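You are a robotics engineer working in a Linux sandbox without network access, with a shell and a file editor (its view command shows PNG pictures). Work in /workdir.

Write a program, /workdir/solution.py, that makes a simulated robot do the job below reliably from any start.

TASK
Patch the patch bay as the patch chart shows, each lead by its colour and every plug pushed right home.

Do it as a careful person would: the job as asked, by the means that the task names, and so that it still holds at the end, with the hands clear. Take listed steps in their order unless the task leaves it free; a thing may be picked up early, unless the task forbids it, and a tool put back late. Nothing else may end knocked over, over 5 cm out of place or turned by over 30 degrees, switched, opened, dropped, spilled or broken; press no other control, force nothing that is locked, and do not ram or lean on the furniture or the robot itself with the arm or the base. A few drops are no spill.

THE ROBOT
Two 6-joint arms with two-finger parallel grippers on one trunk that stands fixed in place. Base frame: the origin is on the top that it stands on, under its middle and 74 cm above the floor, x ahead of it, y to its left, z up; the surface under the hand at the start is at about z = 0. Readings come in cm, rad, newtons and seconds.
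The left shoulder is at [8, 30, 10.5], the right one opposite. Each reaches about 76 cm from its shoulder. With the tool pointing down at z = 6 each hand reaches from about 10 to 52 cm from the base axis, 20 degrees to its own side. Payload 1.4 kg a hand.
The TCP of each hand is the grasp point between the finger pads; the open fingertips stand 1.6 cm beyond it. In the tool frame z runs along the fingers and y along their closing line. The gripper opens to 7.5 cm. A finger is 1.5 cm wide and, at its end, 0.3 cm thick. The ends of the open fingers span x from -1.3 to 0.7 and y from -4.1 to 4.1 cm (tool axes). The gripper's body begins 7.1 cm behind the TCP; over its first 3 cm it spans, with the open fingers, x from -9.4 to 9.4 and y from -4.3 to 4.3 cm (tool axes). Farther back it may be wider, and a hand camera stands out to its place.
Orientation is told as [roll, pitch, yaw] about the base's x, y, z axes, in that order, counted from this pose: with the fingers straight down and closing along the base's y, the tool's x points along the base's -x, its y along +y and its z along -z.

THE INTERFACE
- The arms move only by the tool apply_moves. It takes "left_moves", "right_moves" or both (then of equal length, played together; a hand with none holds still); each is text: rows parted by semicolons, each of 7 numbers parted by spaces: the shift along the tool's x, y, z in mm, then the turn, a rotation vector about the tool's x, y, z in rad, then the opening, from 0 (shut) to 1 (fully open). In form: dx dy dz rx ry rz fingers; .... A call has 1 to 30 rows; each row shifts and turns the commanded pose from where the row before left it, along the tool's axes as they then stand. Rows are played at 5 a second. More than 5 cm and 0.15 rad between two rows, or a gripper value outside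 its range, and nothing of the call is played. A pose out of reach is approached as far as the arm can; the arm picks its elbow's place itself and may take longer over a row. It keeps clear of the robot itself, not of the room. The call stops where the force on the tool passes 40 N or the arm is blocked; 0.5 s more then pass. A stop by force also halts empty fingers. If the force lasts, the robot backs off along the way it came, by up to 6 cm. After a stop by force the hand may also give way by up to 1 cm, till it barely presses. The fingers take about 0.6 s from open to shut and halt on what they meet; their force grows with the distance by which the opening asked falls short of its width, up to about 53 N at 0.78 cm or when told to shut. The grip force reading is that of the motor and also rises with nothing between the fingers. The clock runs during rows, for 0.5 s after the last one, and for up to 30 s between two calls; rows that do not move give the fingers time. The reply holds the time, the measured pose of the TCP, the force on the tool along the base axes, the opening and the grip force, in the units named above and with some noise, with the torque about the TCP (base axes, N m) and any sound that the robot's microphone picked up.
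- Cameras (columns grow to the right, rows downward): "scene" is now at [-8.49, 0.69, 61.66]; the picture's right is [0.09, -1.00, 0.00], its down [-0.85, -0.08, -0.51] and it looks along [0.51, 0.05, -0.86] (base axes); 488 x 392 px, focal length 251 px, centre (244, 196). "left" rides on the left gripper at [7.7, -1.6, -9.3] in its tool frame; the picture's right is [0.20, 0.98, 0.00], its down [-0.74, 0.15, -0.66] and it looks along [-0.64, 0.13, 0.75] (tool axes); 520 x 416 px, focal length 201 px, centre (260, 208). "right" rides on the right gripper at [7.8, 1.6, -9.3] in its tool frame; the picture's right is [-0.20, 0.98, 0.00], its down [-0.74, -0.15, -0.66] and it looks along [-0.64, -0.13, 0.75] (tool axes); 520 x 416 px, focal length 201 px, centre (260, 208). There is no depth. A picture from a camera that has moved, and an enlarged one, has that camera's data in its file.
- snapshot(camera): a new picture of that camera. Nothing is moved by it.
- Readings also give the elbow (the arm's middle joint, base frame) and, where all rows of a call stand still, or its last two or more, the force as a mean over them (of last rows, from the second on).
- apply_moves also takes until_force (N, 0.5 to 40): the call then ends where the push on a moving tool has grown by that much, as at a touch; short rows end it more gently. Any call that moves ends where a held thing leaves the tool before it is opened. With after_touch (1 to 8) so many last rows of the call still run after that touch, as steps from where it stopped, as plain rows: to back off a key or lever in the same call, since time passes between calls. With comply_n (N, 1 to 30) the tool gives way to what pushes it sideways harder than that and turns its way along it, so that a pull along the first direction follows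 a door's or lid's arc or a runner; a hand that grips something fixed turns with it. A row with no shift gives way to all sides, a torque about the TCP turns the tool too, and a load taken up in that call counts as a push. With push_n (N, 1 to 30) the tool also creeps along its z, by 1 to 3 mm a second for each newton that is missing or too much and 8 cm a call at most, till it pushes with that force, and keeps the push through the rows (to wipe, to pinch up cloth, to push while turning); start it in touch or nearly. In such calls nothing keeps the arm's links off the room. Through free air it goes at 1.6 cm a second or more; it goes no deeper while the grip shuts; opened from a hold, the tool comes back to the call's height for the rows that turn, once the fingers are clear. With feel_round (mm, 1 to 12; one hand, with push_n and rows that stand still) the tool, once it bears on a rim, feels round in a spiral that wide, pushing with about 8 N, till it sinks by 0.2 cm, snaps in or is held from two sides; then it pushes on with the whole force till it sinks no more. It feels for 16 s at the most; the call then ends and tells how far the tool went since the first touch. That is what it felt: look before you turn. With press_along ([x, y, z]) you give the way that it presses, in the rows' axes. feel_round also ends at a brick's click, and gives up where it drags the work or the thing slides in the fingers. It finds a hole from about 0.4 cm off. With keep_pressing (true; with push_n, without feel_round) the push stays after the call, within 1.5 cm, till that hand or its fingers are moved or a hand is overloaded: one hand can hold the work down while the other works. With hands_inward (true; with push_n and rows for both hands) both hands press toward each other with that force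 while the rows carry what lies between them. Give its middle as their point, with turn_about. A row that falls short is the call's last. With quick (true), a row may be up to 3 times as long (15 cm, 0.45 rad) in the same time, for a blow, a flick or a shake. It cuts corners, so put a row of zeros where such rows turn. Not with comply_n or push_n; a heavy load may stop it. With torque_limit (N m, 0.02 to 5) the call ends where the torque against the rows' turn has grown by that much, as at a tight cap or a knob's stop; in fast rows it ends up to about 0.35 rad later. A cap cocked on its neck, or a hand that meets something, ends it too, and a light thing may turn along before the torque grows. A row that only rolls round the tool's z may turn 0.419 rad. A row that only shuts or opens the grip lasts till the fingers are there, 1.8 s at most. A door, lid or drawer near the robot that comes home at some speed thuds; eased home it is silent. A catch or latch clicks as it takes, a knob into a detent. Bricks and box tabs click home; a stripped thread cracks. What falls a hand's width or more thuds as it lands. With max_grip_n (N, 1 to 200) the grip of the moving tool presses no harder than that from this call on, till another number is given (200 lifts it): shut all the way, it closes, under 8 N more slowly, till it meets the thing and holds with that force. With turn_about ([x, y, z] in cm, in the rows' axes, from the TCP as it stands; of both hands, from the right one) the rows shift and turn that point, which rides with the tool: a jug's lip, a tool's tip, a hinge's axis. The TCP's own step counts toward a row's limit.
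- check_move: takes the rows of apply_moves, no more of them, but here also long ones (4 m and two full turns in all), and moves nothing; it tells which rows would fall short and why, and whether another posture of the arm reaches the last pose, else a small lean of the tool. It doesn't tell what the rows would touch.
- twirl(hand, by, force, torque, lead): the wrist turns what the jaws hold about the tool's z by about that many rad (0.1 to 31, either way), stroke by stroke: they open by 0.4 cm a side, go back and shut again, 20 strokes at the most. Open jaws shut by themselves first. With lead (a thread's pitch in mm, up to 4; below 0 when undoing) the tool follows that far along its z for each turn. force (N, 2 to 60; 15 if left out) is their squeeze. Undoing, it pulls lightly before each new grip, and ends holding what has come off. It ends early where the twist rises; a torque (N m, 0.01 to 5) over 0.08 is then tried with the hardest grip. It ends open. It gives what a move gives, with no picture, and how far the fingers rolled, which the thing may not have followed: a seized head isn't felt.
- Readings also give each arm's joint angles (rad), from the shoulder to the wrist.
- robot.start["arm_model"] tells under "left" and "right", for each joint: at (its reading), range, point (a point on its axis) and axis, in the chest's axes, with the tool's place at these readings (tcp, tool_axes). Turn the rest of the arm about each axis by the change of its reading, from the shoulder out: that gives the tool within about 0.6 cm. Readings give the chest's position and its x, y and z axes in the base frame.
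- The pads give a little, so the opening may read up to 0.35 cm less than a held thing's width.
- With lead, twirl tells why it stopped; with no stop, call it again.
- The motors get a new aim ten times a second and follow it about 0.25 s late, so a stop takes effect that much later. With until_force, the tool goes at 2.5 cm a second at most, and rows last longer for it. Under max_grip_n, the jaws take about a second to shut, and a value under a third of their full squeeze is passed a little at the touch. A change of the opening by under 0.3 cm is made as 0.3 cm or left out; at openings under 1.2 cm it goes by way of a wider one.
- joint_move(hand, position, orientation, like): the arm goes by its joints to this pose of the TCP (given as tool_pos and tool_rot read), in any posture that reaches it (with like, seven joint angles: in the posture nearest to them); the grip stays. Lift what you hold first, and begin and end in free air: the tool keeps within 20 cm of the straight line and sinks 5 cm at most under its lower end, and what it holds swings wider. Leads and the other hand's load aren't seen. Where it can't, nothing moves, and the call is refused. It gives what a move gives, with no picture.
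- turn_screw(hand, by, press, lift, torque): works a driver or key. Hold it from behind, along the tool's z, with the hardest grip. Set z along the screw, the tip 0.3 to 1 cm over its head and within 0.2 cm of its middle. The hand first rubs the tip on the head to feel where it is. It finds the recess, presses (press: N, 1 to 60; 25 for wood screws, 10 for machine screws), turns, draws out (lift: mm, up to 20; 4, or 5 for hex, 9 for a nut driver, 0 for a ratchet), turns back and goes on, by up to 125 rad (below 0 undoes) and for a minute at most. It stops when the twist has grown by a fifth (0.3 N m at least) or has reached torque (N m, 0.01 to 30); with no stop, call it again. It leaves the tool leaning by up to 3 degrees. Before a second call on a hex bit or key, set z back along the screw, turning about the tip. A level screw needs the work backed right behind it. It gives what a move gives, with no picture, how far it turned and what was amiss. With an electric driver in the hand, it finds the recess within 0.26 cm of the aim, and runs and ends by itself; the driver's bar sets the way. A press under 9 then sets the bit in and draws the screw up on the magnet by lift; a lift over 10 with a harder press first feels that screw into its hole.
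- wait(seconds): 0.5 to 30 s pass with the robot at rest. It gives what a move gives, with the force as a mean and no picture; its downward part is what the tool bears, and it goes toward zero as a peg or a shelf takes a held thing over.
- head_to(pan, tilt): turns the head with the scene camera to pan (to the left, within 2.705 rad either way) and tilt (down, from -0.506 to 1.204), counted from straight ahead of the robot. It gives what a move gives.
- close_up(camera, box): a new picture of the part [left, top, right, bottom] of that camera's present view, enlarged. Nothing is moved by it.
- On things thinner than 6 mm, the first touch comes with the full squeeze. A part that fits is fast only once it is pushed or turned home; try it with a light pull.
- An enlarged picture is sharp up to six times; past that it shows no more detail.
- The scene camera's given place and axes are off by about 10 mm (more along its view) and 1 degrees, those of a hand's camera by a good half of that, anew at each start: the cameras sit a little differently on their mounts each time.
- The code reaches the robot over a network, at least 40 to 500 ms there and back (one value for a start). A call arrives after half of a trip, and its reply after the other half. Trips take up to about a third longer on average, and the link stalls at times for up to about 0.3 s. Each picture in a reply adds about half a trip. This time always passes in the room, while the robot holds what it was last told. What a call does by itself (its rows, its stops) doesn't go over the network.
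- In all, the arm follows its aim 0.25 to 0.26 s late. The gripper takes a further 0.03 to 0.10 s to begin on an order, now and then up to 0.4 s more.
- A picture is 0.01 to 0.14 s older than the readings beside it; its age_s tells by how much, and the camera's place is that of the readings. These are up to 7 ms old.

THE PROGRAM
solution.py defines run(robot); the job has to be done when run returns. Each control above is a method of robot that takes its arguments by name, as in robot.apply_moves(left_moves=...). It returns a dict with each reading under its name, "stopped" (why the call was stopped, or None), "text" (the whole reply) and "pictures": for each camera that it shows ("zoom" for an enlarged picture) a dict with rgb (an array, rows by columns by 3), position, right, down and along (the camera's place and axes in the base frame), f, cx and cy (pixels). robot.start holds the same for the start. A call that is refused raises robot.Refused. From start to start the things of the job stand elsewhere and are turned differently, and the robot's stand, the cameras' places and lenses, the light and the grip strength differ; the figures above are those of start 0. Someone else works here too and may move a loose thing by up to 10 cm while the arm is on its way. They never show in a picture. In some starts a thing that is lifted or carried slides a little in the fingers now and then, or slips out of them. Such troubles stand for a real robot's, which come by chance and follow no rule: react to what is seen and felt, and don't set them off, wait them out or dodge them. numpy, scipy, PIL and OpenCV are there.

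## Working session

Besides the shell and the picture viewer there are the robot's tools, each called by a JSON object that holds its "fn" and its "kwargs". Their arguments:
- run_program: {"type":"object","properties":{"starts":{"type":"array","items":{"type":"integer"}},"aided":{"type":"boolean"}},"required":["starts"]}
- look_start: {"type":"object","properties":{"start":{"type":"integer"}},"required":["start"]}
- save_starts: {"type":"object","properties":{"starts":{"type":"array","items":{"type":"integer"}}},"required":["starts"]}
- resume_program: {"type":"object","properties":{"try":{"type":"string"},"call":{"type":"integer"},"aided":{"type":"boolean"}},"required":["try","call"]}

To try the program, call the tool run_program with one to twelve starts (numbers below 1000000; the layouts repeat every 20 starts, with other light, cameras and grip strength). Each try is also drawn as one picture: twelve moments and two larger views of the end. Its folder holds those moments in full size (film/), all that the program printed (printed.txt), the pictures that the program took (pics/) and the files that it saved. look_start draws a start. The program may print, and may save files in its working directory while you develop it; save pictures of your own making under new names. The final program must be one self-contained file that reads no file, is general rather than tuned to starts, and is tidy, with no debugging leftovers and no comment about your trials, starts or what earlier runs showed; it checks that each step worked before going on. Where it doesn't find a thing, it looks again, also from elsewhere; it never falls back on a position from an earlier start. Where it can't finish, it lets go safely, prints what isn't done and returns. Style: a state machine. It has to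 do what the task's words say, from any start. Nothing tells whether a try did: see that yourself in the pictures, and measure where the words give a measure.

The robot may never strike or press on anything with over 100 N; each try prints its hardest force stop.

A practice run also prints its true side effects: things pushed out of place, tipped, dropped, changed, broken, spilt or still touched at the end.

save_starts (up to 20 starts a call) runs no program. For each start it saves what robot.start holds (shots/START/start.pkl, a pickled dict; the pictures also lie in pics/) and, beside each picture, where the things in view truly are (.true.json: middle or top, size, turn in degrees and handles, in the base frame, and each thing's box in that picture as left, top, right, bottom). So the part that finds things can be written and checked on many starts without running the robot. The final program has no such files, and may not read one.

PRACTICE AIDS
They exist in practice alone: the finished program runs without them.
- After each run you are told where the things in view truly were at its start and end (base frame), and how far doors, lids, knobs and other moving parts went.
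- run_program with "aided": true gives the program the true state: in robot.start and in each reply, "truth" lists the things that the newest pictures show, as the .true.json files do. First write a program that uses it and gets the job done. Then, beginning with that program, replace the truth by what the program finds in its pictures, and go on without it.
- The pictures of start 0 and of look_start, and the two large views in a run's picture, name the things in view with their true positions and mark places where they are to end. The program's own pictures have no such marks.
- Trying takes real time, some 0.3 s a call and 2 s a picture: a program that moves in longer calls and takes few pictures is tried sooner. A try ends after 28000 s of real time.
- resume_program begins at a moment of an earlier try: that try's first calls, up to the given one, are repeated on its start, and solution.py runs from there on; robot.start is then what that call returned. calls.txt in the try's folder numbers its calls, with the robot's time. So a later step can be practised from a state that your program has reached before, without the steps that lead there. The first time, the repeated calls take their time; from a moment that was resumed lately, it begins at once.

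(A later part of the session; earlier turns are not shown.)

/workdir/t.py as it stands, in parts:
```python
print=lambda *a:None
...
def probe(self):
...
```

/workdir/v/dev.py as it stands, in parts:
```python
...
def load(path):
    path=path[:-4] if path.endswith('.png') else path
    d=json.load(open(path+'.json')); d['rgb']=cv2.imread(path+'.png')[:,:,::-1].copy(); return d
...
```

```bash
cd /workdir && sed -n 381,710p src/k_job.py; cat src/x_debug.py; cat t.py; cat t_full.py
```

```text
                break
        width = PIN_WIDTH if self.by_pin else BARREL_WIDTH
        self.check_grip(arm, width)
        arm.load, self.sides[self.colour] = within(self.plug, pose), arm.side
        self.back_off(arm, 2.2 * UP - 0.5 * pose.R[:, 2])
        self.check_grip(arm, width)
        if self.by_pin:
            self.strikes = 0
            return self.onward()
        return State.FREE if self.colour in self.catches else State.SHIFT

    def free(self):
        """Draws the lead out from under the bay. It is free once it follows the hand without holding it back."""
        arm = self.giver
        path = way_out(self.room, arm.side, arm.pose, arm.load, self.catches[self.colour])
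        arm.follow(path, free=False)
        held_back = np.linalg.norm(arm.pose.p - path[-1].p)
        note('free', self.catches[self.colour], path[0].p, path[-1].p, held_back)  #DBG
        arm.relax()
        self.check_grip(arm, BARREL_WIDTH)
        if held_back < 2 and np.linalg.norm(arm.pose.p - self.catches[self.colour]) > CABLE - 5:
            del self.catches[self.colour]
        return State.SHIFT

    def shift(self):
        """Lays the giver's plug where its pin can be taken."""
        self.lay_down(self.giver)
        self.setbacks[self.colour] += 0.5
        return State.SURVEY

    # -- handing over

    def offer(self):
        """Trails the lead to the front, from under any other, and stands its plug up between the hands."""
        arm, tether = self.giver, self.tether(self.giver)
        self.check_grip(arm, PIN_WIDTH)
        if not self.is_parked(self.taker):
            self.travel(self.taker, ready(self.taker.side))
        way = meeting(self.room, arm.side, arm.load, self.end if tether is None else tether, tether is not None)
        note('meeting', way.give.p, way.yaw)  #DBG
        x, y, z = arm.pose.p
        front = eased(arm.side, Pose(np.array([min(x, way.give.p[0]), np.clip(y, -20, 20), z]), arm.pose.R))
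        if (tether is None and flat_distance(front.p, arm.pose.p) > 3 and leeway(joints_for(arm.side, front)) > 0.04
                and self.room.clearance(arm.side, front, arm.gap, arm.load) > 1):
            self.travel(arm, front)
        self.travel(arm, way.give)
        self.check_grip(arm, PIN_WIDTH)
        if np.linalg.norm(arm.pose.p - way.give.p) > 2 and tether is None:
            self.catches[self.colour] = self.room.catch(self.plug)[0]
            return State.SHIFT
        self.yaw = way.yaw
        return State.TAKE

    def close_in(self, plug, yaw):
        """Shuts the taker's fingers round the offered barrel. Gives the plug in its axes, or None after backing off."""
        taker, planned = self.taker, barrel_hold(plug, yaw)
        self.travel(taker, stand_off(planned, 5))
        for look, distance in enumerate((2.2, 0, 0, 0, 0)):
            plug = sight_offered(taker, self.colour, plug, 1.0 if look else 2.2)
            if plug is None:
                break
            seen = within(plug, taker.pose)
            note('offer', *seen[:2])  #DBG
            if np.all(np.abs(seen.centre - HOLD) < np.array([0.35, 0.3, 0.3]) + 0.1 * max(look - 2, 0)):
                taker.grip(0)
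                if BARREL_WIDTH[0] < taker.gap < BARREL_WIDTH[1]:
                    return seen._replace(centre=seen.centre * [1, 0, 1], axis=unit(seen.axis * [1, 0, 1]))
                note('NOTE gap', taker.gap)  #DBG
                taker.grip(LOOKING_GAP)
                break
            x, _, z = within(plug, planned).axis
            hold = barrel_hold(plug, yaw, np.clip(np.degrees(np.arctan2(x, z)), HOLD_ANGLE - 5, HOLD_ANGLE + 6))
            taker.glide(stand_off(hold, distance), 1.0)
        taker.glide(stand_off(planned, 5), 1.5)
        return None

    def take(self):
        """The taker takes the plug by its barrel, and the giver makes room."""
        giver, taker = self.giver, self.taker
        taker.opening = LOOKING_GAP / STROKE
        for swing in (0, -15, 15):
            self.check_grip(giver, PIN_WIDTH)
            seen = self.close_in(placed(giver.load, giver.pose), self.yaw + swing * giver.side)
            if seen is not None:
                break
        else:
            raise Setback(f"the {taker.hand} hand doesn't get round the {self.colour} plug")
        giver.grip(LETTING_GAP)
        giver.load, taker.load, self.strikes = None, seen, 0
        self.held = Held(taker, self.colour, seen)
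        giver.glide(backed_off(giver.pose), 2.0)
        self.park(giver)
        self.held.measure()
        return self.onward()

    def draw(self):
        """Holds the lead's first plug low and stretches the lead, so that the giver can pick its second one."""
        arm = self.taker
        self.check_grip(arm, BARREL_WIDTH)
        others = [plug for colour, plug in self.room.loose if colour != self.colour]
        self.draws += 1
        if self.end is None or self.draws % 3 == 0:
            for pose in hoisting_stops(arm):
                self.travel(arm, pose)
            self.end = arm.pose.p * [1, 1, 0] + BARREL_RADIUS * UP
        self.end = trailed(self.end, arm.pose.p)
        self.travel(arm, drawing_pose(self.room, arm, self.end, others, 5.0 if self.draws > 1 else -2.0))
        self.end = trailed(self.end, arm.pose.p)
        note('draw', arm.pose.p, 'end', self.end)  #DBG
        self.find_loose()
        found = [plug for colour, plug in self.room.loose if colour == self.colour]
        if not found:
            raise Setback(f"the {self.colour} lead's second plug isn't in view")
        self.plug = max(found, key=lambda plug: plug.score - 0.02 * flat_distance(plug.centre, self.end))
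        self.end, self.by_pin = self.plug.centre, True
        return State.APPROACH

    # -- plugging in

    def find_jack(self):
        """Finds the panel from a little way off, then takes the hand over the jack."""
        held, target, arm = self.held, self.target, self.taker
        for back in (7, 10, 4, 13):
            self.yaw = plugging_way(self.room, arm, self.jack, held.plug)[1]
            aside = -back * heading(self.yaw) @ target.panel.R.T
            self.carry(eased(arm.side, target.pose(held.plug, self.yaw, 4.5, aside)))
            if arm.load is not None:
                held.measure()
                arm.load = held.plug
            expected = target.mouth
            if not target.search():
                continue
            self.room.bay = level_pose(target.panel)
            if flat_distance(target.mouth, expected) < 4:
                self.carry(target.pose(held.plug, self.yaw, 2.6))
                return
        raise Setback("the hand's camera doesn't find the panel")

    def aim(self):
        """Brings the plug's tip square over a jack: first the one on the taker's side, which twists the lead less."""
        self.jack = max(self.open_jacks(self.colour), key=lambda jack: self.taker.side * JACKS[jack][1])
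        self.target = Target(self.taker, self.room, self.print_, self.jack)
        self.find_jack()
        self.held.measure()
        if not self.held.views:
            raise Setback(f"the {self.colour} plug isn't to be seen in the fingers")
        return State.ENTER

    def come_down(self):
        """Lowers the tip to just over the jack, setting it right on the way."""
        held, target, arm = self.held, self.target, self.taker
        for _ in range(5):
            if not target.look(held):
                self.find_jack()
                continue
            off = target.offset(held.tip)
            if not held.views:
                arm.glide(target.pose(held.plug, self.yaw, 2.0), 1.0)
                held.measure()
            elif np.linalg.norm(off[:2]) < 0.22 and off[2] < 1.1:
                return
            arm.follow(steps(arm.pose, target.pose(held.plug, self.yaw, 1.4), 0.8, 0.05)
                       + [target.pose(held.plug, self.yaw, height) for height in (1.0, 0.7)])

    def enter(self):
        """Sets the tip into the jack's mouth. After a miss it aims the other way, or sweeps any cable off the jack."""
        held, target, arm = self.held, self.target, self.taker
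        self.link.snapped, self.least, self.regripped, aside = False, 0.0, False, np.zeros(3)
        for attempt in range(6):
            self.come_down()
            way = [(0.45, 0.0), (0.3, 0.0)]
            if attempt % 3 == 2 or self.jack in self.pinched:
                side = 1.8 * heading(bearing(target.panel.R[:, 0]) + 45 + 90 * (attempt + int(self.setbacks[self.colour])))
                way = [(0.9, side), (0.3, side), *((0.1, k * side) for k in np.linspace(1, -1, 8)), (0.5, -0.4 * side), *way]
            way += [(height, 0.0) for height in (0, -0.3, -0.7, -1.1)]
            arm.follow([target.pose(held.plug, self.yaw, height, aside + shift) for height, shift in way], free=False)
            target.look(held)
            if self.depth() > 0.5 and np.linalg.norm(target.offset(held.root)[:2]) < 0.8:
                self.room.seated[self.jack], self.proud[self.jack], arm.load = self.colour, 0, None
                return State.PRESS
            aside = (aside - 0.6 * target.offset(held.tip)) * [1, 1, 0] + 0.04 * attempt * heading(137 * attempt)
            aside *= 0.33 / max(np.linalg.norm(aside), 0.33)
            self.back_off(arm, 2.5 * UP)
            held.measure()
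        raise Setback(f"the {self.colour} plug doesn't find its jack")

    def looks_home(self):
        return self.target.look(self.held) and self.held.seen and -0.07 < self.depth() - PIN_LENGTH < 0.15

    def press(self):
        """Rocks the plug about the jack's mouth under a growing push till it is home."""
        held, target, arm = self.held, self.target, self.taker
        tip = held.tip
        for push in PUSHES[:None if self.regripped else -1]:
            upright = target.pose(held.plug, self.yaw, -min(self.depth() + 1.2, PIN_LENGTH + 0.2))
            rocks = [np.radians(4) * heading(45 * k) for k in range(9)]
            path = [Pose(target.mouth + turn(w) @ (upright.p - target.mouth), turn(w) @ upright.R)
                    for w in (np.zeros(3), *rocks, np.zeros(3))]
            arm.follow(path, free=False, push=-push * UP)
            home = self.looks_home()
            # The hand has sunk as far as the plug, but for what the plug may have slid in the fingers.
            self.least = max(self.least, -target.offset(tip)[2] - 0.9)
            note('press', push, 'snap' * self.link.snapped, round(self.least, 2), round(self.depth(), 2))  #DBG
            if self.link.snapped or home and push > 20:
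                return State.RELEASE
            if push > PUSHES[0] and self.depth() < 1.4:
                return State.PULL
            if arm.gap < BARREL_WIDTH[0] or (held.tip - tip) @ held.plug.axis < -0.7:
                break
        return State.PULL if self.regripped else State.REGRIP

    def regrip(self):
        """Takes a new hold on the plug that stands in its jack, as it may have slid in the fingers."""
        held, target, arm = self.held, self.target, self.taker
        self.regripped = True
        arm.relax()
        arm.grip(LETTING_GAP)
        target.look(held)
        depth = np.clip(self.depth(), 0.8, PIN_LENGTH)
        arm.glide(target.pose(HELD, self.yaw, 0.2 - depth), 0.6)
        arm.grip(0)
        if arm.gap < 0.2:
            self.unseat()
        self.check_grip(arm, BARREL_WIDTH)
        held.plug, held.views = within(Plug(target.mouth + (TIP - depth) * UP, -UP, 1.0), target.hand), []
        target.look(held)
        return State.PRESS if self.jack in self.proud else State.PULL

    def unseat(self):
        del self.room.seated[self.jack]
        self.proud.pop(self.jack, None)

    def pull(self):
        """Draws the plug out of its jack: it doesn't go home, or its lead has to be laid anew."""
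        held, target, arm = self.held, self.target, self.taker
        stuck, out = self.jack in self.proud, target.pose(held.plug, self.yaw, 3.0)
        arm.relax()
        arm.follow(steps(arm.pose, out, 0.7, 0.05), free=False)
        arm.relax()
        self.proud.setdefault(self.jack, 0)
        self.check_grip(arm, BARREL_WIDTH)
        if arm.pose.p[2] < out.p[2] - 2.5:
            raise Setback(f"the {self.colour} plug doesn't come out")
        self.unseat()
        arm.load, self.end = held.plug, None
        if stuck:
            self.pinched.add(self.jack)
            raise Setback(f"the {self.colour} plug doesn't go home")
        return self.onward()

    def release(self):
        """Lets go of the plug and makes sure that it stands home."""
        arm = self.taker
        arm.relax()
        arm.grip(LETTING_GAP)
        if not self.link.snapped and not self.looks_home():
            if self.regripped:
                raise Setback(f"the {self.colour} plug doesn't stay home")
            return State.REGRIP
        note('released', round(self.depth(), 2))  #DBG
        del self.proud[self.jack]
        self.strikes = 0
        self.back_off(arm, arm.pose.R @ [0, 0, -3.0] + 4 * UP)
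        return self.onward()

    def revisit(self):
        """Comes down with open fingers round a plug that stands in its jack."""
        arm = self.taker
        arm.opening, self.link.snapped, self.least = LETTING_GAP / STROKE, False, PIN_LENGTH
        if self.jack in self.proud:
            self.proud[self.jack] += 1
            self.least = 1.5
        self.held, self.target = Held(arm, self.colour, HELD), Target(arm, self.room, self.print_, self.jack)
        self.find_jack()
        if not self.target.look():
            raise Setback("the hand's camera has lost the panel")
        arm.glide(self.target.pose(HELD, self.yaw, -2.0), 0.8)
        return State.REGRIP

    # -- after a setback

    def recover(self):
        """Goes on with the plugs that are still held. After too many setbacks they are laid on the table."""
        go_on = self.strikes < STRIKES and self.setbacks[self.colour] < TRIES
        widths = {self.giver: PIN_WIDTH, self.taker: BARREL_WIDTH}
        for arm in sorted(widths, key=lambda arm: arm.load is not None):
            self.attempt(arm.relax)
            if arm.load is not None and arm.gap > PIN_WIDTH[0]:
                if self.room.from_bay(placed(arm.load, arm.pose).centre) < TIP + 1:
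                    self.attempt(self.back_off, arm, 4.5 * UP)
                if go_on and widths[arm][0] < arm.gap < widths[arm][1]:
                    continue
                self.attempt(self.lay_down, arm)
            arm.load = None
            self.retire(arm)
        if self.setbacks[None] >= STRIKES:
            return State.DONE
        return State.SET_UP if self.chart is None else self.onward()

    def retire(self, arm):
        """Opens a hand and parks it, in whatever way works."""
        if self.is_parked(arm):
            return
        self.attempt(arm.grip, LETTING_GAP)
        outward = heading(bearing(arm.pose.p - SHOULDER * [1, arm.side, 1]))
        if not self.attempt(self.back_off, arm, arm.pose.R @ [0.5, 0, -5.0]):
            self.attempt(self.back_off, arm, 5 * outward + 2 * UP)
        if not self.attempt(self.park, arm):
            self.attempt(arm.swing_to, parked(arm.side))

    def attempt(self, action, *arguments):
        """Tells whether an action worked."""
        try:
            action(*arguments)
        except (Setback, self.link.robot.Refused) as trouble:
            print(f'RECOVER: {trouble}')
            note('NOTE recover', action.__name__, str(trouble)[:50])  #DBG
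            return False
        return True


def run(robot):
    Patcher(robot).run()


import os, pickle
np.set_printoptions(precision=2, suppress=True, linewidth=250)
_LOG = None
_N = [0]
def _fmt(x):
    if isinstance(x, (float, np.floating)): return '%.2f' % x
    if isinstance(x, (tuple, list)): return '(' + ' '.join(_fmt(y) for y in x) + ')'
    return str(x)
def note(*a):
    global _LOG
    if _LOG is None: _LOG = open('log.txt', 'w')
    _LOG.write(' '.join(_fmt(x) for x in a) + '\n'); _LOG.flush()
def note_move(arm, r):
    ex = [l[:160] for l in r['text'].split('\n') if not l.startswith(('clock', 'left_', 'right_', 'chest', 'head', 'left joints', 'right joints'))]
    note('  mv', '%.1f' % r['clock'], arm.hand[0], arm.pose.p, 'lag', arm.aim.p - arm.pose.p, 'F', np.round(r[arm.hand + '_force']).astype(int), 'gap', arm.gap, *ex)
def mark(view, tag, plugs=(), panel=None, mouth=None, points=(), whole=False, **extra):
    im = np.clip(view.rgb[:, :, ::-1] * 1.35, 0, 255).astype(np.uint8).copy(); col = (255, 255, 0)
    ip = lambda p: tuple(int(np.clip(round(x * 16), -1e6, 1e6)) for x in p)
    for p in plugs:
        for pr in (BARREL, PIN):
            c, _ = outline(view, pr, p.centre, p.axis); cv2.polylines(im, [np.round(c * 16).astype(np.int32)], True, col, 1, cv2.LINE_AA, 4)
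    if panel is not None:
        for j in JACKS.reshape(-1, 3):
            c = view.project(panel.p + (j + 0.33 * heading(np.arange(0, 360, 30))) @ panel.R.T)
            cv2.polylines(im, [np.round(np.clip(c, -9999, 9999) * 16).astype(np.int32)], True, (255, 0, 255), 1, cv2.LINE_AA, 4)
    for p in points: cv2.circle(im, ip(p), 40, col, 1, cv2.LINE_AA, 4)
    _N[0] += 1
    plain = lambda x: [plain(y) for y in x] if isinstance(x, (list, tuple)) else x
    pickle.dump(dict(rgb=view.rgb.astype(np.uint8), position=view.eye, right=view.axes[0], down=view.axes[1], along=view.axes[2], f=view.f, cx=view.middle[0] + 0.5, cy=view.middle[1] + 0.5,
                     tone=log_colours(view.rgb[:9, :9])[2, 2] - view.logs[2, 2], plugs=plain(plugs), panel=plain(panel), **{k: plain(v) for k, v in extra.items()}), open('m%03d_%s.pkl' % (_N[0], tag), 'wb'))
    cv2.imwrite('m%03d_%s.jpg' % (_N[0], tag), im, [cv2.IMWRITE_JPEG_QUALITY, 88]); note('  pic', _N[0], tag)
print=lambda *a:None
_survey=Patcher.survey
def shot(self,tag):
    mark(self.head.look(np.array([[x,y,0] for x in (10,48) for y in (-32,32)])),tag)
def probe(self):
    G,T=self.arms[1],self.arms[-1]; out=[]
    self.travel(G,ready(1))
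    for x,y,z,yaw in ((17,-14,9,20),(17,-14,9,50),(17,-14,9,85),(14,-6,9,45),(24,-24,9,10),(18,0,16,60),(30,0,16,15)):
        try: self.travel(T,barrel_hold(Plug(np.array([x,y,z],float),-UP,1),yaw))
        except Setback as e: note('NOTE',e); continue
        for a,pitch,zz in itertools.product((60,90,120),(0,25,60),(2,10,18)):
            if zz<5 and pitch>30 or (x>28 and zz<5): continue
            poses=[Pose(np.array([x,y,zz])+d*heading(a),tool_axes(a-180,pitch)) for d in np.arange(28,3,-1.0)]
            k0=next((k for k,p in enumerate(poses) if leeway(joints_for(1,p))>0.1 and self.room.clearance(1,p,2,alone=True)>-50),None)
            if k0 is None: continue
            poses=poses[k0:]
            txt=self.link.robot.check_move(left_moves=G.rows(poses))['text']
            out.append((tuple(T.pose),[tuple(p) for p in poses],txt))
    pickle.dump(out,open('probe.pkl','wb'))
    return State.DONE
def _s(self):
    nxt=_survey(self)
    if not self.sides and not self.catches or PROBE(self): return probe(self) if PROBE(self) else State.DONE
    return nxt if self.catches and self.link.readings['clock']<190 else State.DONE
PROBE=lambda self: not self.sides and not self.catches
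Patcher.survey=_s
_follow=Arm.follow
_free=Patcher.free
def _f(self):
    def follow(arm,poses,free=True,push=None):
        for k in range(0,len(poses),5):
            _follow(arm,poses[k:k+5],free,push); shot(self,'free')
    Arm.follow=follow
    try: return _free(self)
    finally: Arm.follow=_follow
Patcher.free=_f
_survey=Patcher.survey
def _s(self):
    if len(self.room.seated)>=10 and not self.proud: return _survey(self)
    if sum(self.setbacks.values())>=LIMIT or self.link.readings['clock']>CLOCK:
        for arm in self.arms.values(): self.park(arm)
        return State.DONE
    return _survey(self)
Patcher.survey=_s
_recover=Patcher.recover
def _r(self):
    if sum(self.setbacks.values())>=LIMIT or self.link.readings['clock']>CLOCK: return State.DONE
    return _recover(self)
Patcher.recover=_r
LIMIT,CLOCK=5,400
print=lambda *a:None
```

```bash
cd /workdir && cat src/h_eyes.py
```

```text
# ---------------------------------------------------------------- looking

HEAD_TILT = 0.95
DOTS_Z, BOARD_LEAN = 13.5, 0.45                     # the height of the chart's lower dots, and its board's lean in rad
ALL_ROUND = heading(np.arange(0, 360, 7.5))
FINGER_TIP = np.array([0.45, 0.12, FINGER_END])     # the corner that the camera sees, beyond half the gap


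def level_pose(pose):
    return Pose(np.array([*pose.p[:2], PANEL_Z]), about_z(bearing(pose.R[:, 0])))


def fan(axis, about, degrees):
    return turn(np.radians(degrees)[:, None] * about) @ axis


class Head:
    """The scene camera, set level by the bay's panel."""

    def __init__(self, link, tilt):
        self.link = link
        link.robot.head_to(pan=0.0, tilt=tilt)
        picture = link.picture('scene')
        self.tone = white_balance(picture)
        self.lens = View(picture, self.tone)
        self.shift, self.rotation = np.zeros(3), np.eye(3)

    def look(self, points=None, margin=0, pixels=None):
        if points is not None:
            pixels = self.lens.project(points)
        box = None if pixels is None else zoom_box(self.lens, pixels, margin)
        return View(self.link.picture('scene', box), self.tone).move(self.shift, self.rotation)

    def look_at_bay(self, bay):
        corners = np.array([[x, y, 0] for x in (-9, 9) for y in (-16, 16)])
        return self.look(bay.p + corners @ bay.R.T)

    def find_bay(self, print_, patches, last=None):
        """The panel's pose and the view that shows it."""
        for anew in (last is None, True):
            if anew:
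                poses = [Pose(np.array([32, 0, PANEL_Z]), about_z(a)) for a in range(-45, 46, 3)]
                last = search_panel(self.look(), print_, poses, 16)[0]
            view = self.look_at_bay(last)
            poses = [Pose(last.p, about_z(a) @ last.R) for a in (-3, 0, 3)]
            panel, worth = locate_panel(view, print_, poses, 6, (2, 0.03), patches)
            note('scene bay', panel.p, round(bearing(panel.R[:, 0]), 1), round(worth, 1))  #DBG
            if worth > 6:
                return panel, view
        raise Setback("the bay isn't in view")

    def set_level(self, panel):
        self.rotation = turn_onto(panel.R[:, 2], UP)
        middle = self.lens.eye + self.rotation @ (panel.p - self.lens.eye)
        self.shift = UP * (PANEL_Z - middle[2])
        self.lens.move(self.shift, self.rotation)
        return level_pose(Pose(middle, self.rotation @ panel.R))

    def read_chart(self):
        """The chart, and the pose of its board, which leans back."""
        middle = chart_middle(self.lens)
        for half in (70, 95, 55):
            view = self.look(pixels=[middle + [15, 0]], margin=np.array([half, 1]))
            found = read_chart(view)
            if found:
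                dots = view.on_plane(found[1][1], DOTS_Z * UP)
                return found[0], Pose(dots.mean(axis=0), about_z(bearing(dots[0] - dots[-1]) - 90) @ turn([0, BOARD_LEAN, 0]))
        raise Setback("the chart can't be read")


def lying_plugs(view, room, colour, near=None, reach=np.inf):
    """Plugs of a colour that lie on the table or on the bay, in a view."""
    def hidden(points, height):
        """Whether the line of sight to these points passes through a plugged-in plug or the bay."""
        behind = np.zeros(len(points), bool)
        for z in np.arange(height + 0.5, 11.1, 1.0):
            on_way = points + (view.eye - points) * ((z - points[:, 2:]) / (view.eye[2] - points[:, 2:]))
            behind |= room.from_bay(on_way) < -1.0
            for jack, plugged in room.seated.items():
                if plugged == colour and z > PANEL_Z:
                    behind |= np.linalg.norm((on_way - room.mouth(jack))[:, :2], axis=1) < 1.4
        return behind

    found = []
    for height in (BARREL_RADIUS, PANEL_Z + BARREL_RADIUS):
        def allowed(points):
            off = room.from_bay(points * [1, 1, 0] + PANEL_Z * UP)
            fits = (off > -0.05) & (points[:, 0] > 4) & (points[:, 0] < 54) if height < PANEL_Z else off < 0.01
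            if near is not None:
                fits &= np.linalg.norm((points - near)[:, :2], axis=1) < reach
            return fits & ~hidden(points, height)

        anchor = np.array([*(room.bay.p if near is None else near)[:2], height])
        found += find_plugs(view, colour, anchor, UP, ALL_ROUND, allowed)
    return best_apart(found)


def best_apart(plugs):
    """The plugs by their score, without those that repeat a better one."""
    kept = []
    for plug in sorted(plugs, key=lambda plug: -plug.score):
        if all(flat_distance(plug.centre, other.centre) > 1.3 for other in kept):
            kept.append(plug)
    return kept


def calibrate(arm):
    """Finds where the hand's camera really sits, by where it shows the fingertips at two openings."""
    views, tips = [], []
    for gap in (STROKE, 2.5):
        arm.grip(gap)
        views.append(arm.look([FINGER_TIP * [1, 0, 1]], 5.0))
        tips.append([FINGER_TIP * [1, y, 1] + [0, y * arm.gap / 2, 0] for y in (-1, 1)])
    down = unit(views[0].project(FINGER_TIP - [0.5, 0, 1]) - views[0].project(FINGER_TIP))
    seen = [(view, tip, pixel) for view, other, pair in zip(views, views[::-1], tips)
            for tip, pixel in zip(pair, finger_tips(view, other, down))]
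    mark(views[1], 'fingers', points=[p for _, _, p in seen])  #DBG
    if len(seen) < 4:
        return False
    fit = least_squares(lambda x: np.concatenate([view.project(tip - x) - pixel for view, tip, pixel in seen]),
                        np.zeros(3), loss='soft_l1')
    note('mount', arm.hand, fit.x, fit.fun)  #DBG
    if np.abs(fit.fun).max() > 5 or np.linalg.norm(fit.x) > 2.5:
        return False
    arm.mount = arm.mount + fit.x
    return True


def rest_height(axes):
    """How high the barrel's middle is when a plug with that axis rests on its barrel or on its tip."""
    return np.maximum(BARREL_RADIUS + BARREL_HALF * np.abs(axes[..., 2]), PIN_RADIUS - TIP * axes[..., 2])


def match_lying(view, colour, guess, reach):
    """The pose of a plug near a guess in a close view. Its cable may hold its rear up."""
    floor = PANEL_Z * (guess.centre[2] > PANEL_Z)

    def unlikely(centres, axes):
        return 0.02 * (centres[:, 2] - floor - rest_height(axes)) ** 2 + 0.05 * np.abs(axes[:, 2]) + 0.2 * np.maximum(axes[:, 2], 0)

    level = fan(heading(bearing(guess.axis)), UP, np.arange(-42, 43, 6))
    found = find_plugs(view, colour, guess.centre, UP, np.vstack([level, unit(level - 0.35 * UP), -level]),
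                       lambda points: np.linalg.norm(points - guess.centre, axis=1) < reach, 0.15, 0.3)
    like, fits = view.likeness(colour), []
    for rough, slope, ahead, lift in itertools.product(found[:2], (0, 0.2, 0.5), (0, 0.5), (-0.3, 0.7)):
        axis = unit(heading(bearing(rough.axis)) - slope * UP)
        centre = view.on_plane(view.project(rough.centre + ahead * rough.axis), UP * (floor + rest_height(axis) + lift))
        if rough.score > 0.6 * found[0].score:
            fits.append(match_plug(view, like, Plug(centre, axis, 0.0), unlikely))
    best = max(fits, key=lambda plug: plug.score - 0.03 * flat_distance(plug.centre, guess.centre), default=None)
    note('lying', [round(p.score, 2) for p in fits], best and (best.centre, best.axis))  #DBG
    mark(view, 'lying', [best] if best else [], guess=guess, colour=colour)  #DBG
    if best is None or best.score < 0.4:
        return None
    return best._replace(centre=np.array([*best.centre[:2], floor + rest_height(best.axis)]))


def sight_lying(arm, colour, guess):
    """A lying plug's pose from a hand's close look."""
    expected = within(guess, arm.pose)
    return match_lying(arm.look([expected.centre + 1.2 * expected.axis], 4.2).placed(arm.pose), colour, guess, 2.4)


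def match_offered(view, colour, guess, reach):
    """The pose of an upright plug within `reach` of a guess, in a close view; None if none shows clearly."""
    def unlikely(centres, axes):
        return (0.04 * np.sum((centres - guess.centre) ** 2, axis=1) + 4 * (1 - axes @ guess.axis)) / reach ** 2

    like, sight = view.likeness(colour, upright=True), unit(guess.centre - view.eye)
    aside = unit(np.cross(sight, guess.axis))
    grid = np.mgrid[-reach:reach:0.15, -reach:reach:0.3, -12:13:6].reshape(3, -1).T
    centres, axes = guess.centre + grid[:, :2] @ [aside, np.cross(aside, sight)], fan(guess.axis, sight, grid[:, 2])
    logs = cv2.GaussianBlur(view.logs, (0, 0), 0.09 * view.f / np.linalg.norm(guess.centre - view.eye))
    worths = contour_worths(view, like, logs, centres, axes, 0.18) - unlikely(centres, axes)
    starts, fits = [], []
    for k in np.argsort(-worths):
        if len(starts) < 4 and all(np.linalg.norm(centres[k] - other.centre) > 0.7 for other in starts):
            starts.append(Plug(centres[k], axes[k], 0.0))
    for start in starts:
        rough = match_plug(view, like, start, unlikely)
        fit = fit_plug(view, like, rough, (0.8, 0.03), (0.2, 0.12, 0.08))
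        fits.append(fit._replace(score=0.7 * rough.score + 0.3 * fit.score))
    best = max(fits, key=lambda plug: plug.score)
    note('sight', [round(p.score, 2) for p in fits], best.centre - guess.centre, best.axis)  #DBG
    mark(view, 'offer', [best], guess=guess, colour=colour, reach=reach)  #DBG
    return best if best.score > 0.66 else None


def sight_offered(arm, colour, guess, reach):
    """The pose of the plug that the other hand holds up, from a hand's close look."""
    expected = within(guess, arm.pose)
    view = arm.look([expected.centre + 1.2 * expected.axis], reach + 3.0)
    return match_offered(view.placed(arm.pose), colour, guess, reach)


class Held:
    """The plug in the hand that plugs it in, in that tool's axes, as its camera shows it."""

    def __init__(self, arm, colour, plug):
        self.arm, self.colour, self.plug, self.views = arm, colour, plug, []
        self.seen = False      # whether the last look showed it

    @property
    def root(self):
        return self.plug.centre + BARREL_HALF * self.plug.axis

    @property
    def tip(self):
        return self.plug.centre + TIP * self.plug.axis

    def follow(self, view):
        """Finds the barrel's front again, which may have moved in the fingers."""
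        like = view.likeness(self.colour, upright=True)
        guesses = [self.plug._replace(centre=self.plug.centre + d * self.plug.axis) for d in (0, -0.5, 0.5, -1.0, 1.0)]
        fits = [fit_plug(view, like, guesses[0], (0.3, 0.03), (0.25, 0.12, 0.08), True)]
        if fits[0].score < 0.85:
            fits += [fit_plug(view, like, guess, (0.4, 0.08), held=True) for guess in guesses]
        fit = max(fits, key=lambda plug: plug.score)
        self.seen = fit.score > 0.45
        if not self.seen:
            mark(view, 'lost', [fit], guess=self.plug, colour=self.colour); note('follow lost', fit.score)  #DBG
            return
        shift = fit.centre + BARREL_HALF * fit.axis - self.root
        moved = np.linalg.norm(np.cross(shift, unit(self.root - view.eye))) > 0.08
        note('follow', round(fit.score, 2), shift, 'MOVED' * int(moved))  #DBG
        if moved:
            self.plug, self.views = fit, []

    def measure(self):
        """Looks closely at the plug while its tip is in free air."""
        if not 0.9 < self.arm.gap < 1.6:
            raise Setback(f'the {self.colour} plug has left the fingers')
        view = self.arm.look([self.root + 0.9 * self.plug.axis], 2.6)
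        self.follow(view)
        if not self.seen:
            return
        self.views.append(view)
        like = view.likeness(self.colour, upright=True)
        plug = fit_plug(view, like, self.plug, (0.5, 0.03), (0.12, 0.08), True)
        plug = aim_at_tip(self.views, plug, 0.11)
        plug = fit_plug(view, like, plug, (0.5, 0.003), (0.08,), True)
        self.plug = aim_at_tip(self.views, plug, 0.03)
        mark(view, 'held', [self.plug], colour=self.colour)  #DBG
        note('held', self.plug.centre, np.degrees([np.arctan2(*self.plug.axis[[0, 2]]), self.plug.axis[1]]), 'tip', self.tip, round(self.plug.score, 2))  #DBG


class Target:
    """A jack as the plugging hand's camera shows it.

    The hand is turned a few degrees from its readings; `skew` is that turn, found by the level panel.
    """

    def __init__(self, arm, room, print_, jack):
        self.arm, self.room, self.print_, self.jack = arm, room, print_, jack
        self.panel, self.skew = room.bay, np.eye(3)

    @property
    def mouth(self):
        return self.panel.p + self.panel.R @ JACKS[self.jack]

    @property
    def hand(self):
        pose = self.arm.pose
        return Pose(pose.p, self.skew @ pose.R)

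    def offset(self, point):
        """Where a point of the tool is, from the jack's mouth."""
        return self.hand.p + self.hand.R @ point - self.mouth

    def depth(self, plug):
        """How deep a held plug is in the jack, by where the camera's line to the barrel's rim passes over it."""
        eye = self.offset(self.arm.lens.eye + self.arm.mount)
        rim = self.offset(plug.centre + BARREL_HALF * plug.axis) + BARREL_RADIUS * heading(bearing(eye))
        return PIN_LENGTH - eye[2] + (eye[2] - rim[2]) * (np.hypot(*eye[:2]) - BARREL_RADIUS) / flat_distance(rim, eye)

    def pose(self, plug, yaw, height, aside=0.0):
        """The pose to ask of the arm for the plug's tip to stand at that height over the jack."""
        pose = over_jack(self.panel, self.jack, plug, yaw, height)
        return Pose(pose.p + aside, self.skew.T @ pose.R)

    def adopt(self, panel, hand):
        upright = turn_onto(panel.R[:, 2], UP)
        self.skew = upright @ self.skew
        self.panel = Pose(hand.p + upright @ (panel.p - hand.p), upright @ panel.R)

    def search(self):
        """Finds the panel in the whole picture, though the bay may have been moved. Tells whether it did."""
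        hand = self.hand
        view = self.arm.look().placed(hand)
        found = []
        for reach, yaws in ((3, (-4, 0, 4)), (13, range(-20, 21, 5))):
            turns = [turn(np.radians(angles)) for angles in itertools.product((-4, 0, 4), (-4, 0, 4), yaws)]
            poses = [Pose(hand.p + Q @ (self.panel.p - hand.p), Q @ self.panel.R) for Q in turns]
            found.append(locate_panel(view, self.print_, poses, reach, (1.0, 0.06)))
            best = max(found, key=lambda fit: fit[1])[0]
            found += [fit_panel(view, self.print_, JACK_PATCHES + LABEL_PATCHES, shifted(best, y * best.R[:, 1]), (1, 0.03))
                      for y in (-8, -4, 4, 8)]
            found.sort(key=lambda fit: -fit[1])
            panel, worth = found[0]
            rival = max([w for other, w in found if np.linalg.norm(other.p - panel.p) > 2], default=0)
            note('search', reach, round(worth, 1), round(rival, 1), panel.p - self.panel.p, np.degrees(rotvec(panel.R @ self.panel.R.T)))  #DBG
            if worth > 4.5 and worth > rival + 0.8:
                mark(view, 'panel', panel=panel)  #DBG
                self.adopt(panel, hand)
                return True
        mark(view, 'nopanel', panel=panel)  #DBG
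        return False

    def look(self, held=None):
        """A look at the jack and a plug at it. Tells whether the panel is about where it was thought to be."""
        hand = self.hand
        inward = self.panel.p + self.panel.R @ (JACKS[self.jack] * [0, 0.7, 0])
        spots = (np.array([self.mouth, inward]) - hand.p) @ hand.R
        close = self.arm.look([*spots, HOLD + HELD.axis], 3.0)
        if held is not None:
            held.follow(close)
        patches = JACK_PATCHES + LABEL_PATCHES
        fits = [fit_panel(close.placed(hand), self.print_, patches, self.panel, (0.5, 0.015))]
        if fits[0][1] < 4:
            fits.append(fit_panel(self.arm.look().placed(hand), self.print_, patches, self.panel, (0.5, 0.015)))
        panel, worth = max(fits, key=lambda fit: fit[1])
        shift = np.linalg.norm(panel.p + panel.R @ JACKS[self.jack] - self.mouth)
        found = worth > 1.4 and shift < 0.3 * worth
        if found:
            self.adopt(panel, hand)
        mark(close.placed(self.hand), 'jack', [placed(held.plug, self.hand)] if held else [], self.panel, self.mouth, colour=held and held.colour)  #DBG
        note('jack', found, round(worth, 1), round(shift, 2), *(('tip', self.offset(held.tip), 'root', self.offset(held.root)) if held else ()), 'skew', np.degrees(rotvec(self.skew)))  #DBG
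        return found
```

```bash
cd /workdir && cat v/dev.py | head -40; cat v/t21.py | head -30; python3 - <<'E'
import pickle
d=pickle.load(open('runs/035_start49/probe.pkl','rb'))
print(len(d))
import collections,re
c=collections.Counter(re.sub(r'[-\d.]+','#',t)[:300] for _,_,t in d)
for k,v in c.most_common(8): print(v,k)
print(d[0][2]); print(d[5][2])
E
```

```text
import glob,json,sys,time,pickle,os
for f in sorted(glob.glob('/workdir/src/[a-y]_*.py')): exec(compile(open(f).read(),f,'exec'))
np.set_printoptions(precision=2,suppress=True,linewidth=200)
def load(path):
    path=path[:-4] if path.endswith('.png') else path
    d=json.load(open(path+'.json')); d['rgb']=cv2.imread(path+'.png')[:,:,::-1].copy(); return d
def bgr(v,g=1.0): return np.clip(v.rgb[:,:,::-1]*g,0,255).astype(np.uint8).copy()
def ip(p): return tuple(int(round(x*16)) for x in p)
def draw(im,v,p,col=(255,255,0),txt=True):
    for pr in (BARREL,PIN):
        c,_=outline(v,pr,p.centre,p.axis); cv2.polylines(im,[np.round(c*16).astype(np.int32)],True,col,1,cv2.LINE_AA,4)
    if txt: cv2.putText(im,'%.2f'%p.score,tuple(int(x) for x in v.project(p.centre)+8),0,0.4,col,1)
def mont(ims,cols,out='/workdir/v/a.png',sc=1):
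    H=max(i.shape[0] for i in ims); W=max(i.shape[1] for i in ims); rows=-(-len(ims)//cols); M=np.zeros((rows*H,cols*W,3),np.uint8)
    for k,i in enumerate(ims): M[k//cols*H:k//cols*H+i.shape[0],k%cols*W:k%cols*W+i.shape[1]]=i if i.ndim==3 else i[...,None]
    cv2.imwrite(out,cv2.resize(M,None,fx=sc,fy=sc,interpolation=cv2.INTER_AREA))
def marked(path):
    d=pickle.load(open(glob.glob(path+'*.pkl')[0],'rb')); v=View(d,d['tone'])
    d['plugs']=[Plug(*p) for p in d['plugs']]; d['panel']=d['panel'] and Pose(*d['panel'])
    return v,d
exec(open('/workdir/v/dev.py').read())
class A: pass
for side in (1,-1):
    a=A(); a.side=side; o=A(); o.side=-side; o.pose=parked(-side); o.gap=2.5; o.load=None
    room=Room({side:a,-side:o}); room.edges=[(42,0),(-90,0)]; room.board=Pose(np.array([57.,0,13.5]),turn([0,.45,0])); room.bay=Pose(np.array([33.,0,5.8]),np.eye(3))
    for p in ([35,10,13],[35,-10,13],[40,0,13],[20,20*side,7],[20,0,7]):
        a.pose=barrel_hold(Plug(np.array(p,float),-UP,1),-15*side)
        a.gap=1.3; a.opening=0; a.load=HELD; st=[a.pose]+hoisting_stops(a); w=[x for u,v in zip(st,st[1:]) for x in next(routes(room,a,u,v))]
        print(side,p,len(w),round(min(leeway(joints_for(side,x)) for x in w),2),round(min(room.clearance(side,x,1.3,HELD) for x in w),1))
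137
21 every row is in reach
7 left hand would fall short: row #, #, #, # (row #: the arm would meet the other arm; short by # cm and # rad; no clear posture reaches the last pose from here; it does with the tool turned by [#, #, #] rad about the base axes)
7 left hand would fall short: row #, #, #, #, #, #, #, # (row #: the arm would meet the other arm; short by # cm and # rad; no clear posture reaches the last pose from here; it does with the tool turned by [#, #, #] rad about the base axes)
7 left hand would fall short: row # (row #: the arm would meet the other arm; short by # cm and # rad; no clear posture reaches the last pose from here; it does with the tool turned by [#, #, #] rad about the base axes)
7 left hand would fall short: row #, #, #, #, # (row #: the arm would meet the other arm; short by # cm and # rad; no clear posture reaches the last pose from here; it does with the tool turned by [#, #, #] rad about the base axes)
6 left hand would fall short: row #, # (row #: the arm would meet the other arm; short by # cm and # rad; no clear posture reaches the last pose from here; it does with the tool turned by [#, #, #] rad about the base axes)
6 left hand would fall short: row #, #, #, #, #, #, #, #, #, #, #, #, #, #, # (row #: the arm would meet the other arm; short by # cm and # rad; no clear posture reaches the last pose from here)
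6 left hand would fall short: row #, #, #, #, #, #, #, #, #, #, #, # (row #: the arm would meet the other arm; short by # cm and # rad; no clear posture reaches the last pose from here)
left hand would fall short: row 15, 16, 17, 18, 19, 20, 21, 22, 23, 24, 25 (row 15: the arm would meet the other arm; short by 1.3 cm and 0.0 rad; no clear posture reaches the last pose from here)
every row is in reach
```

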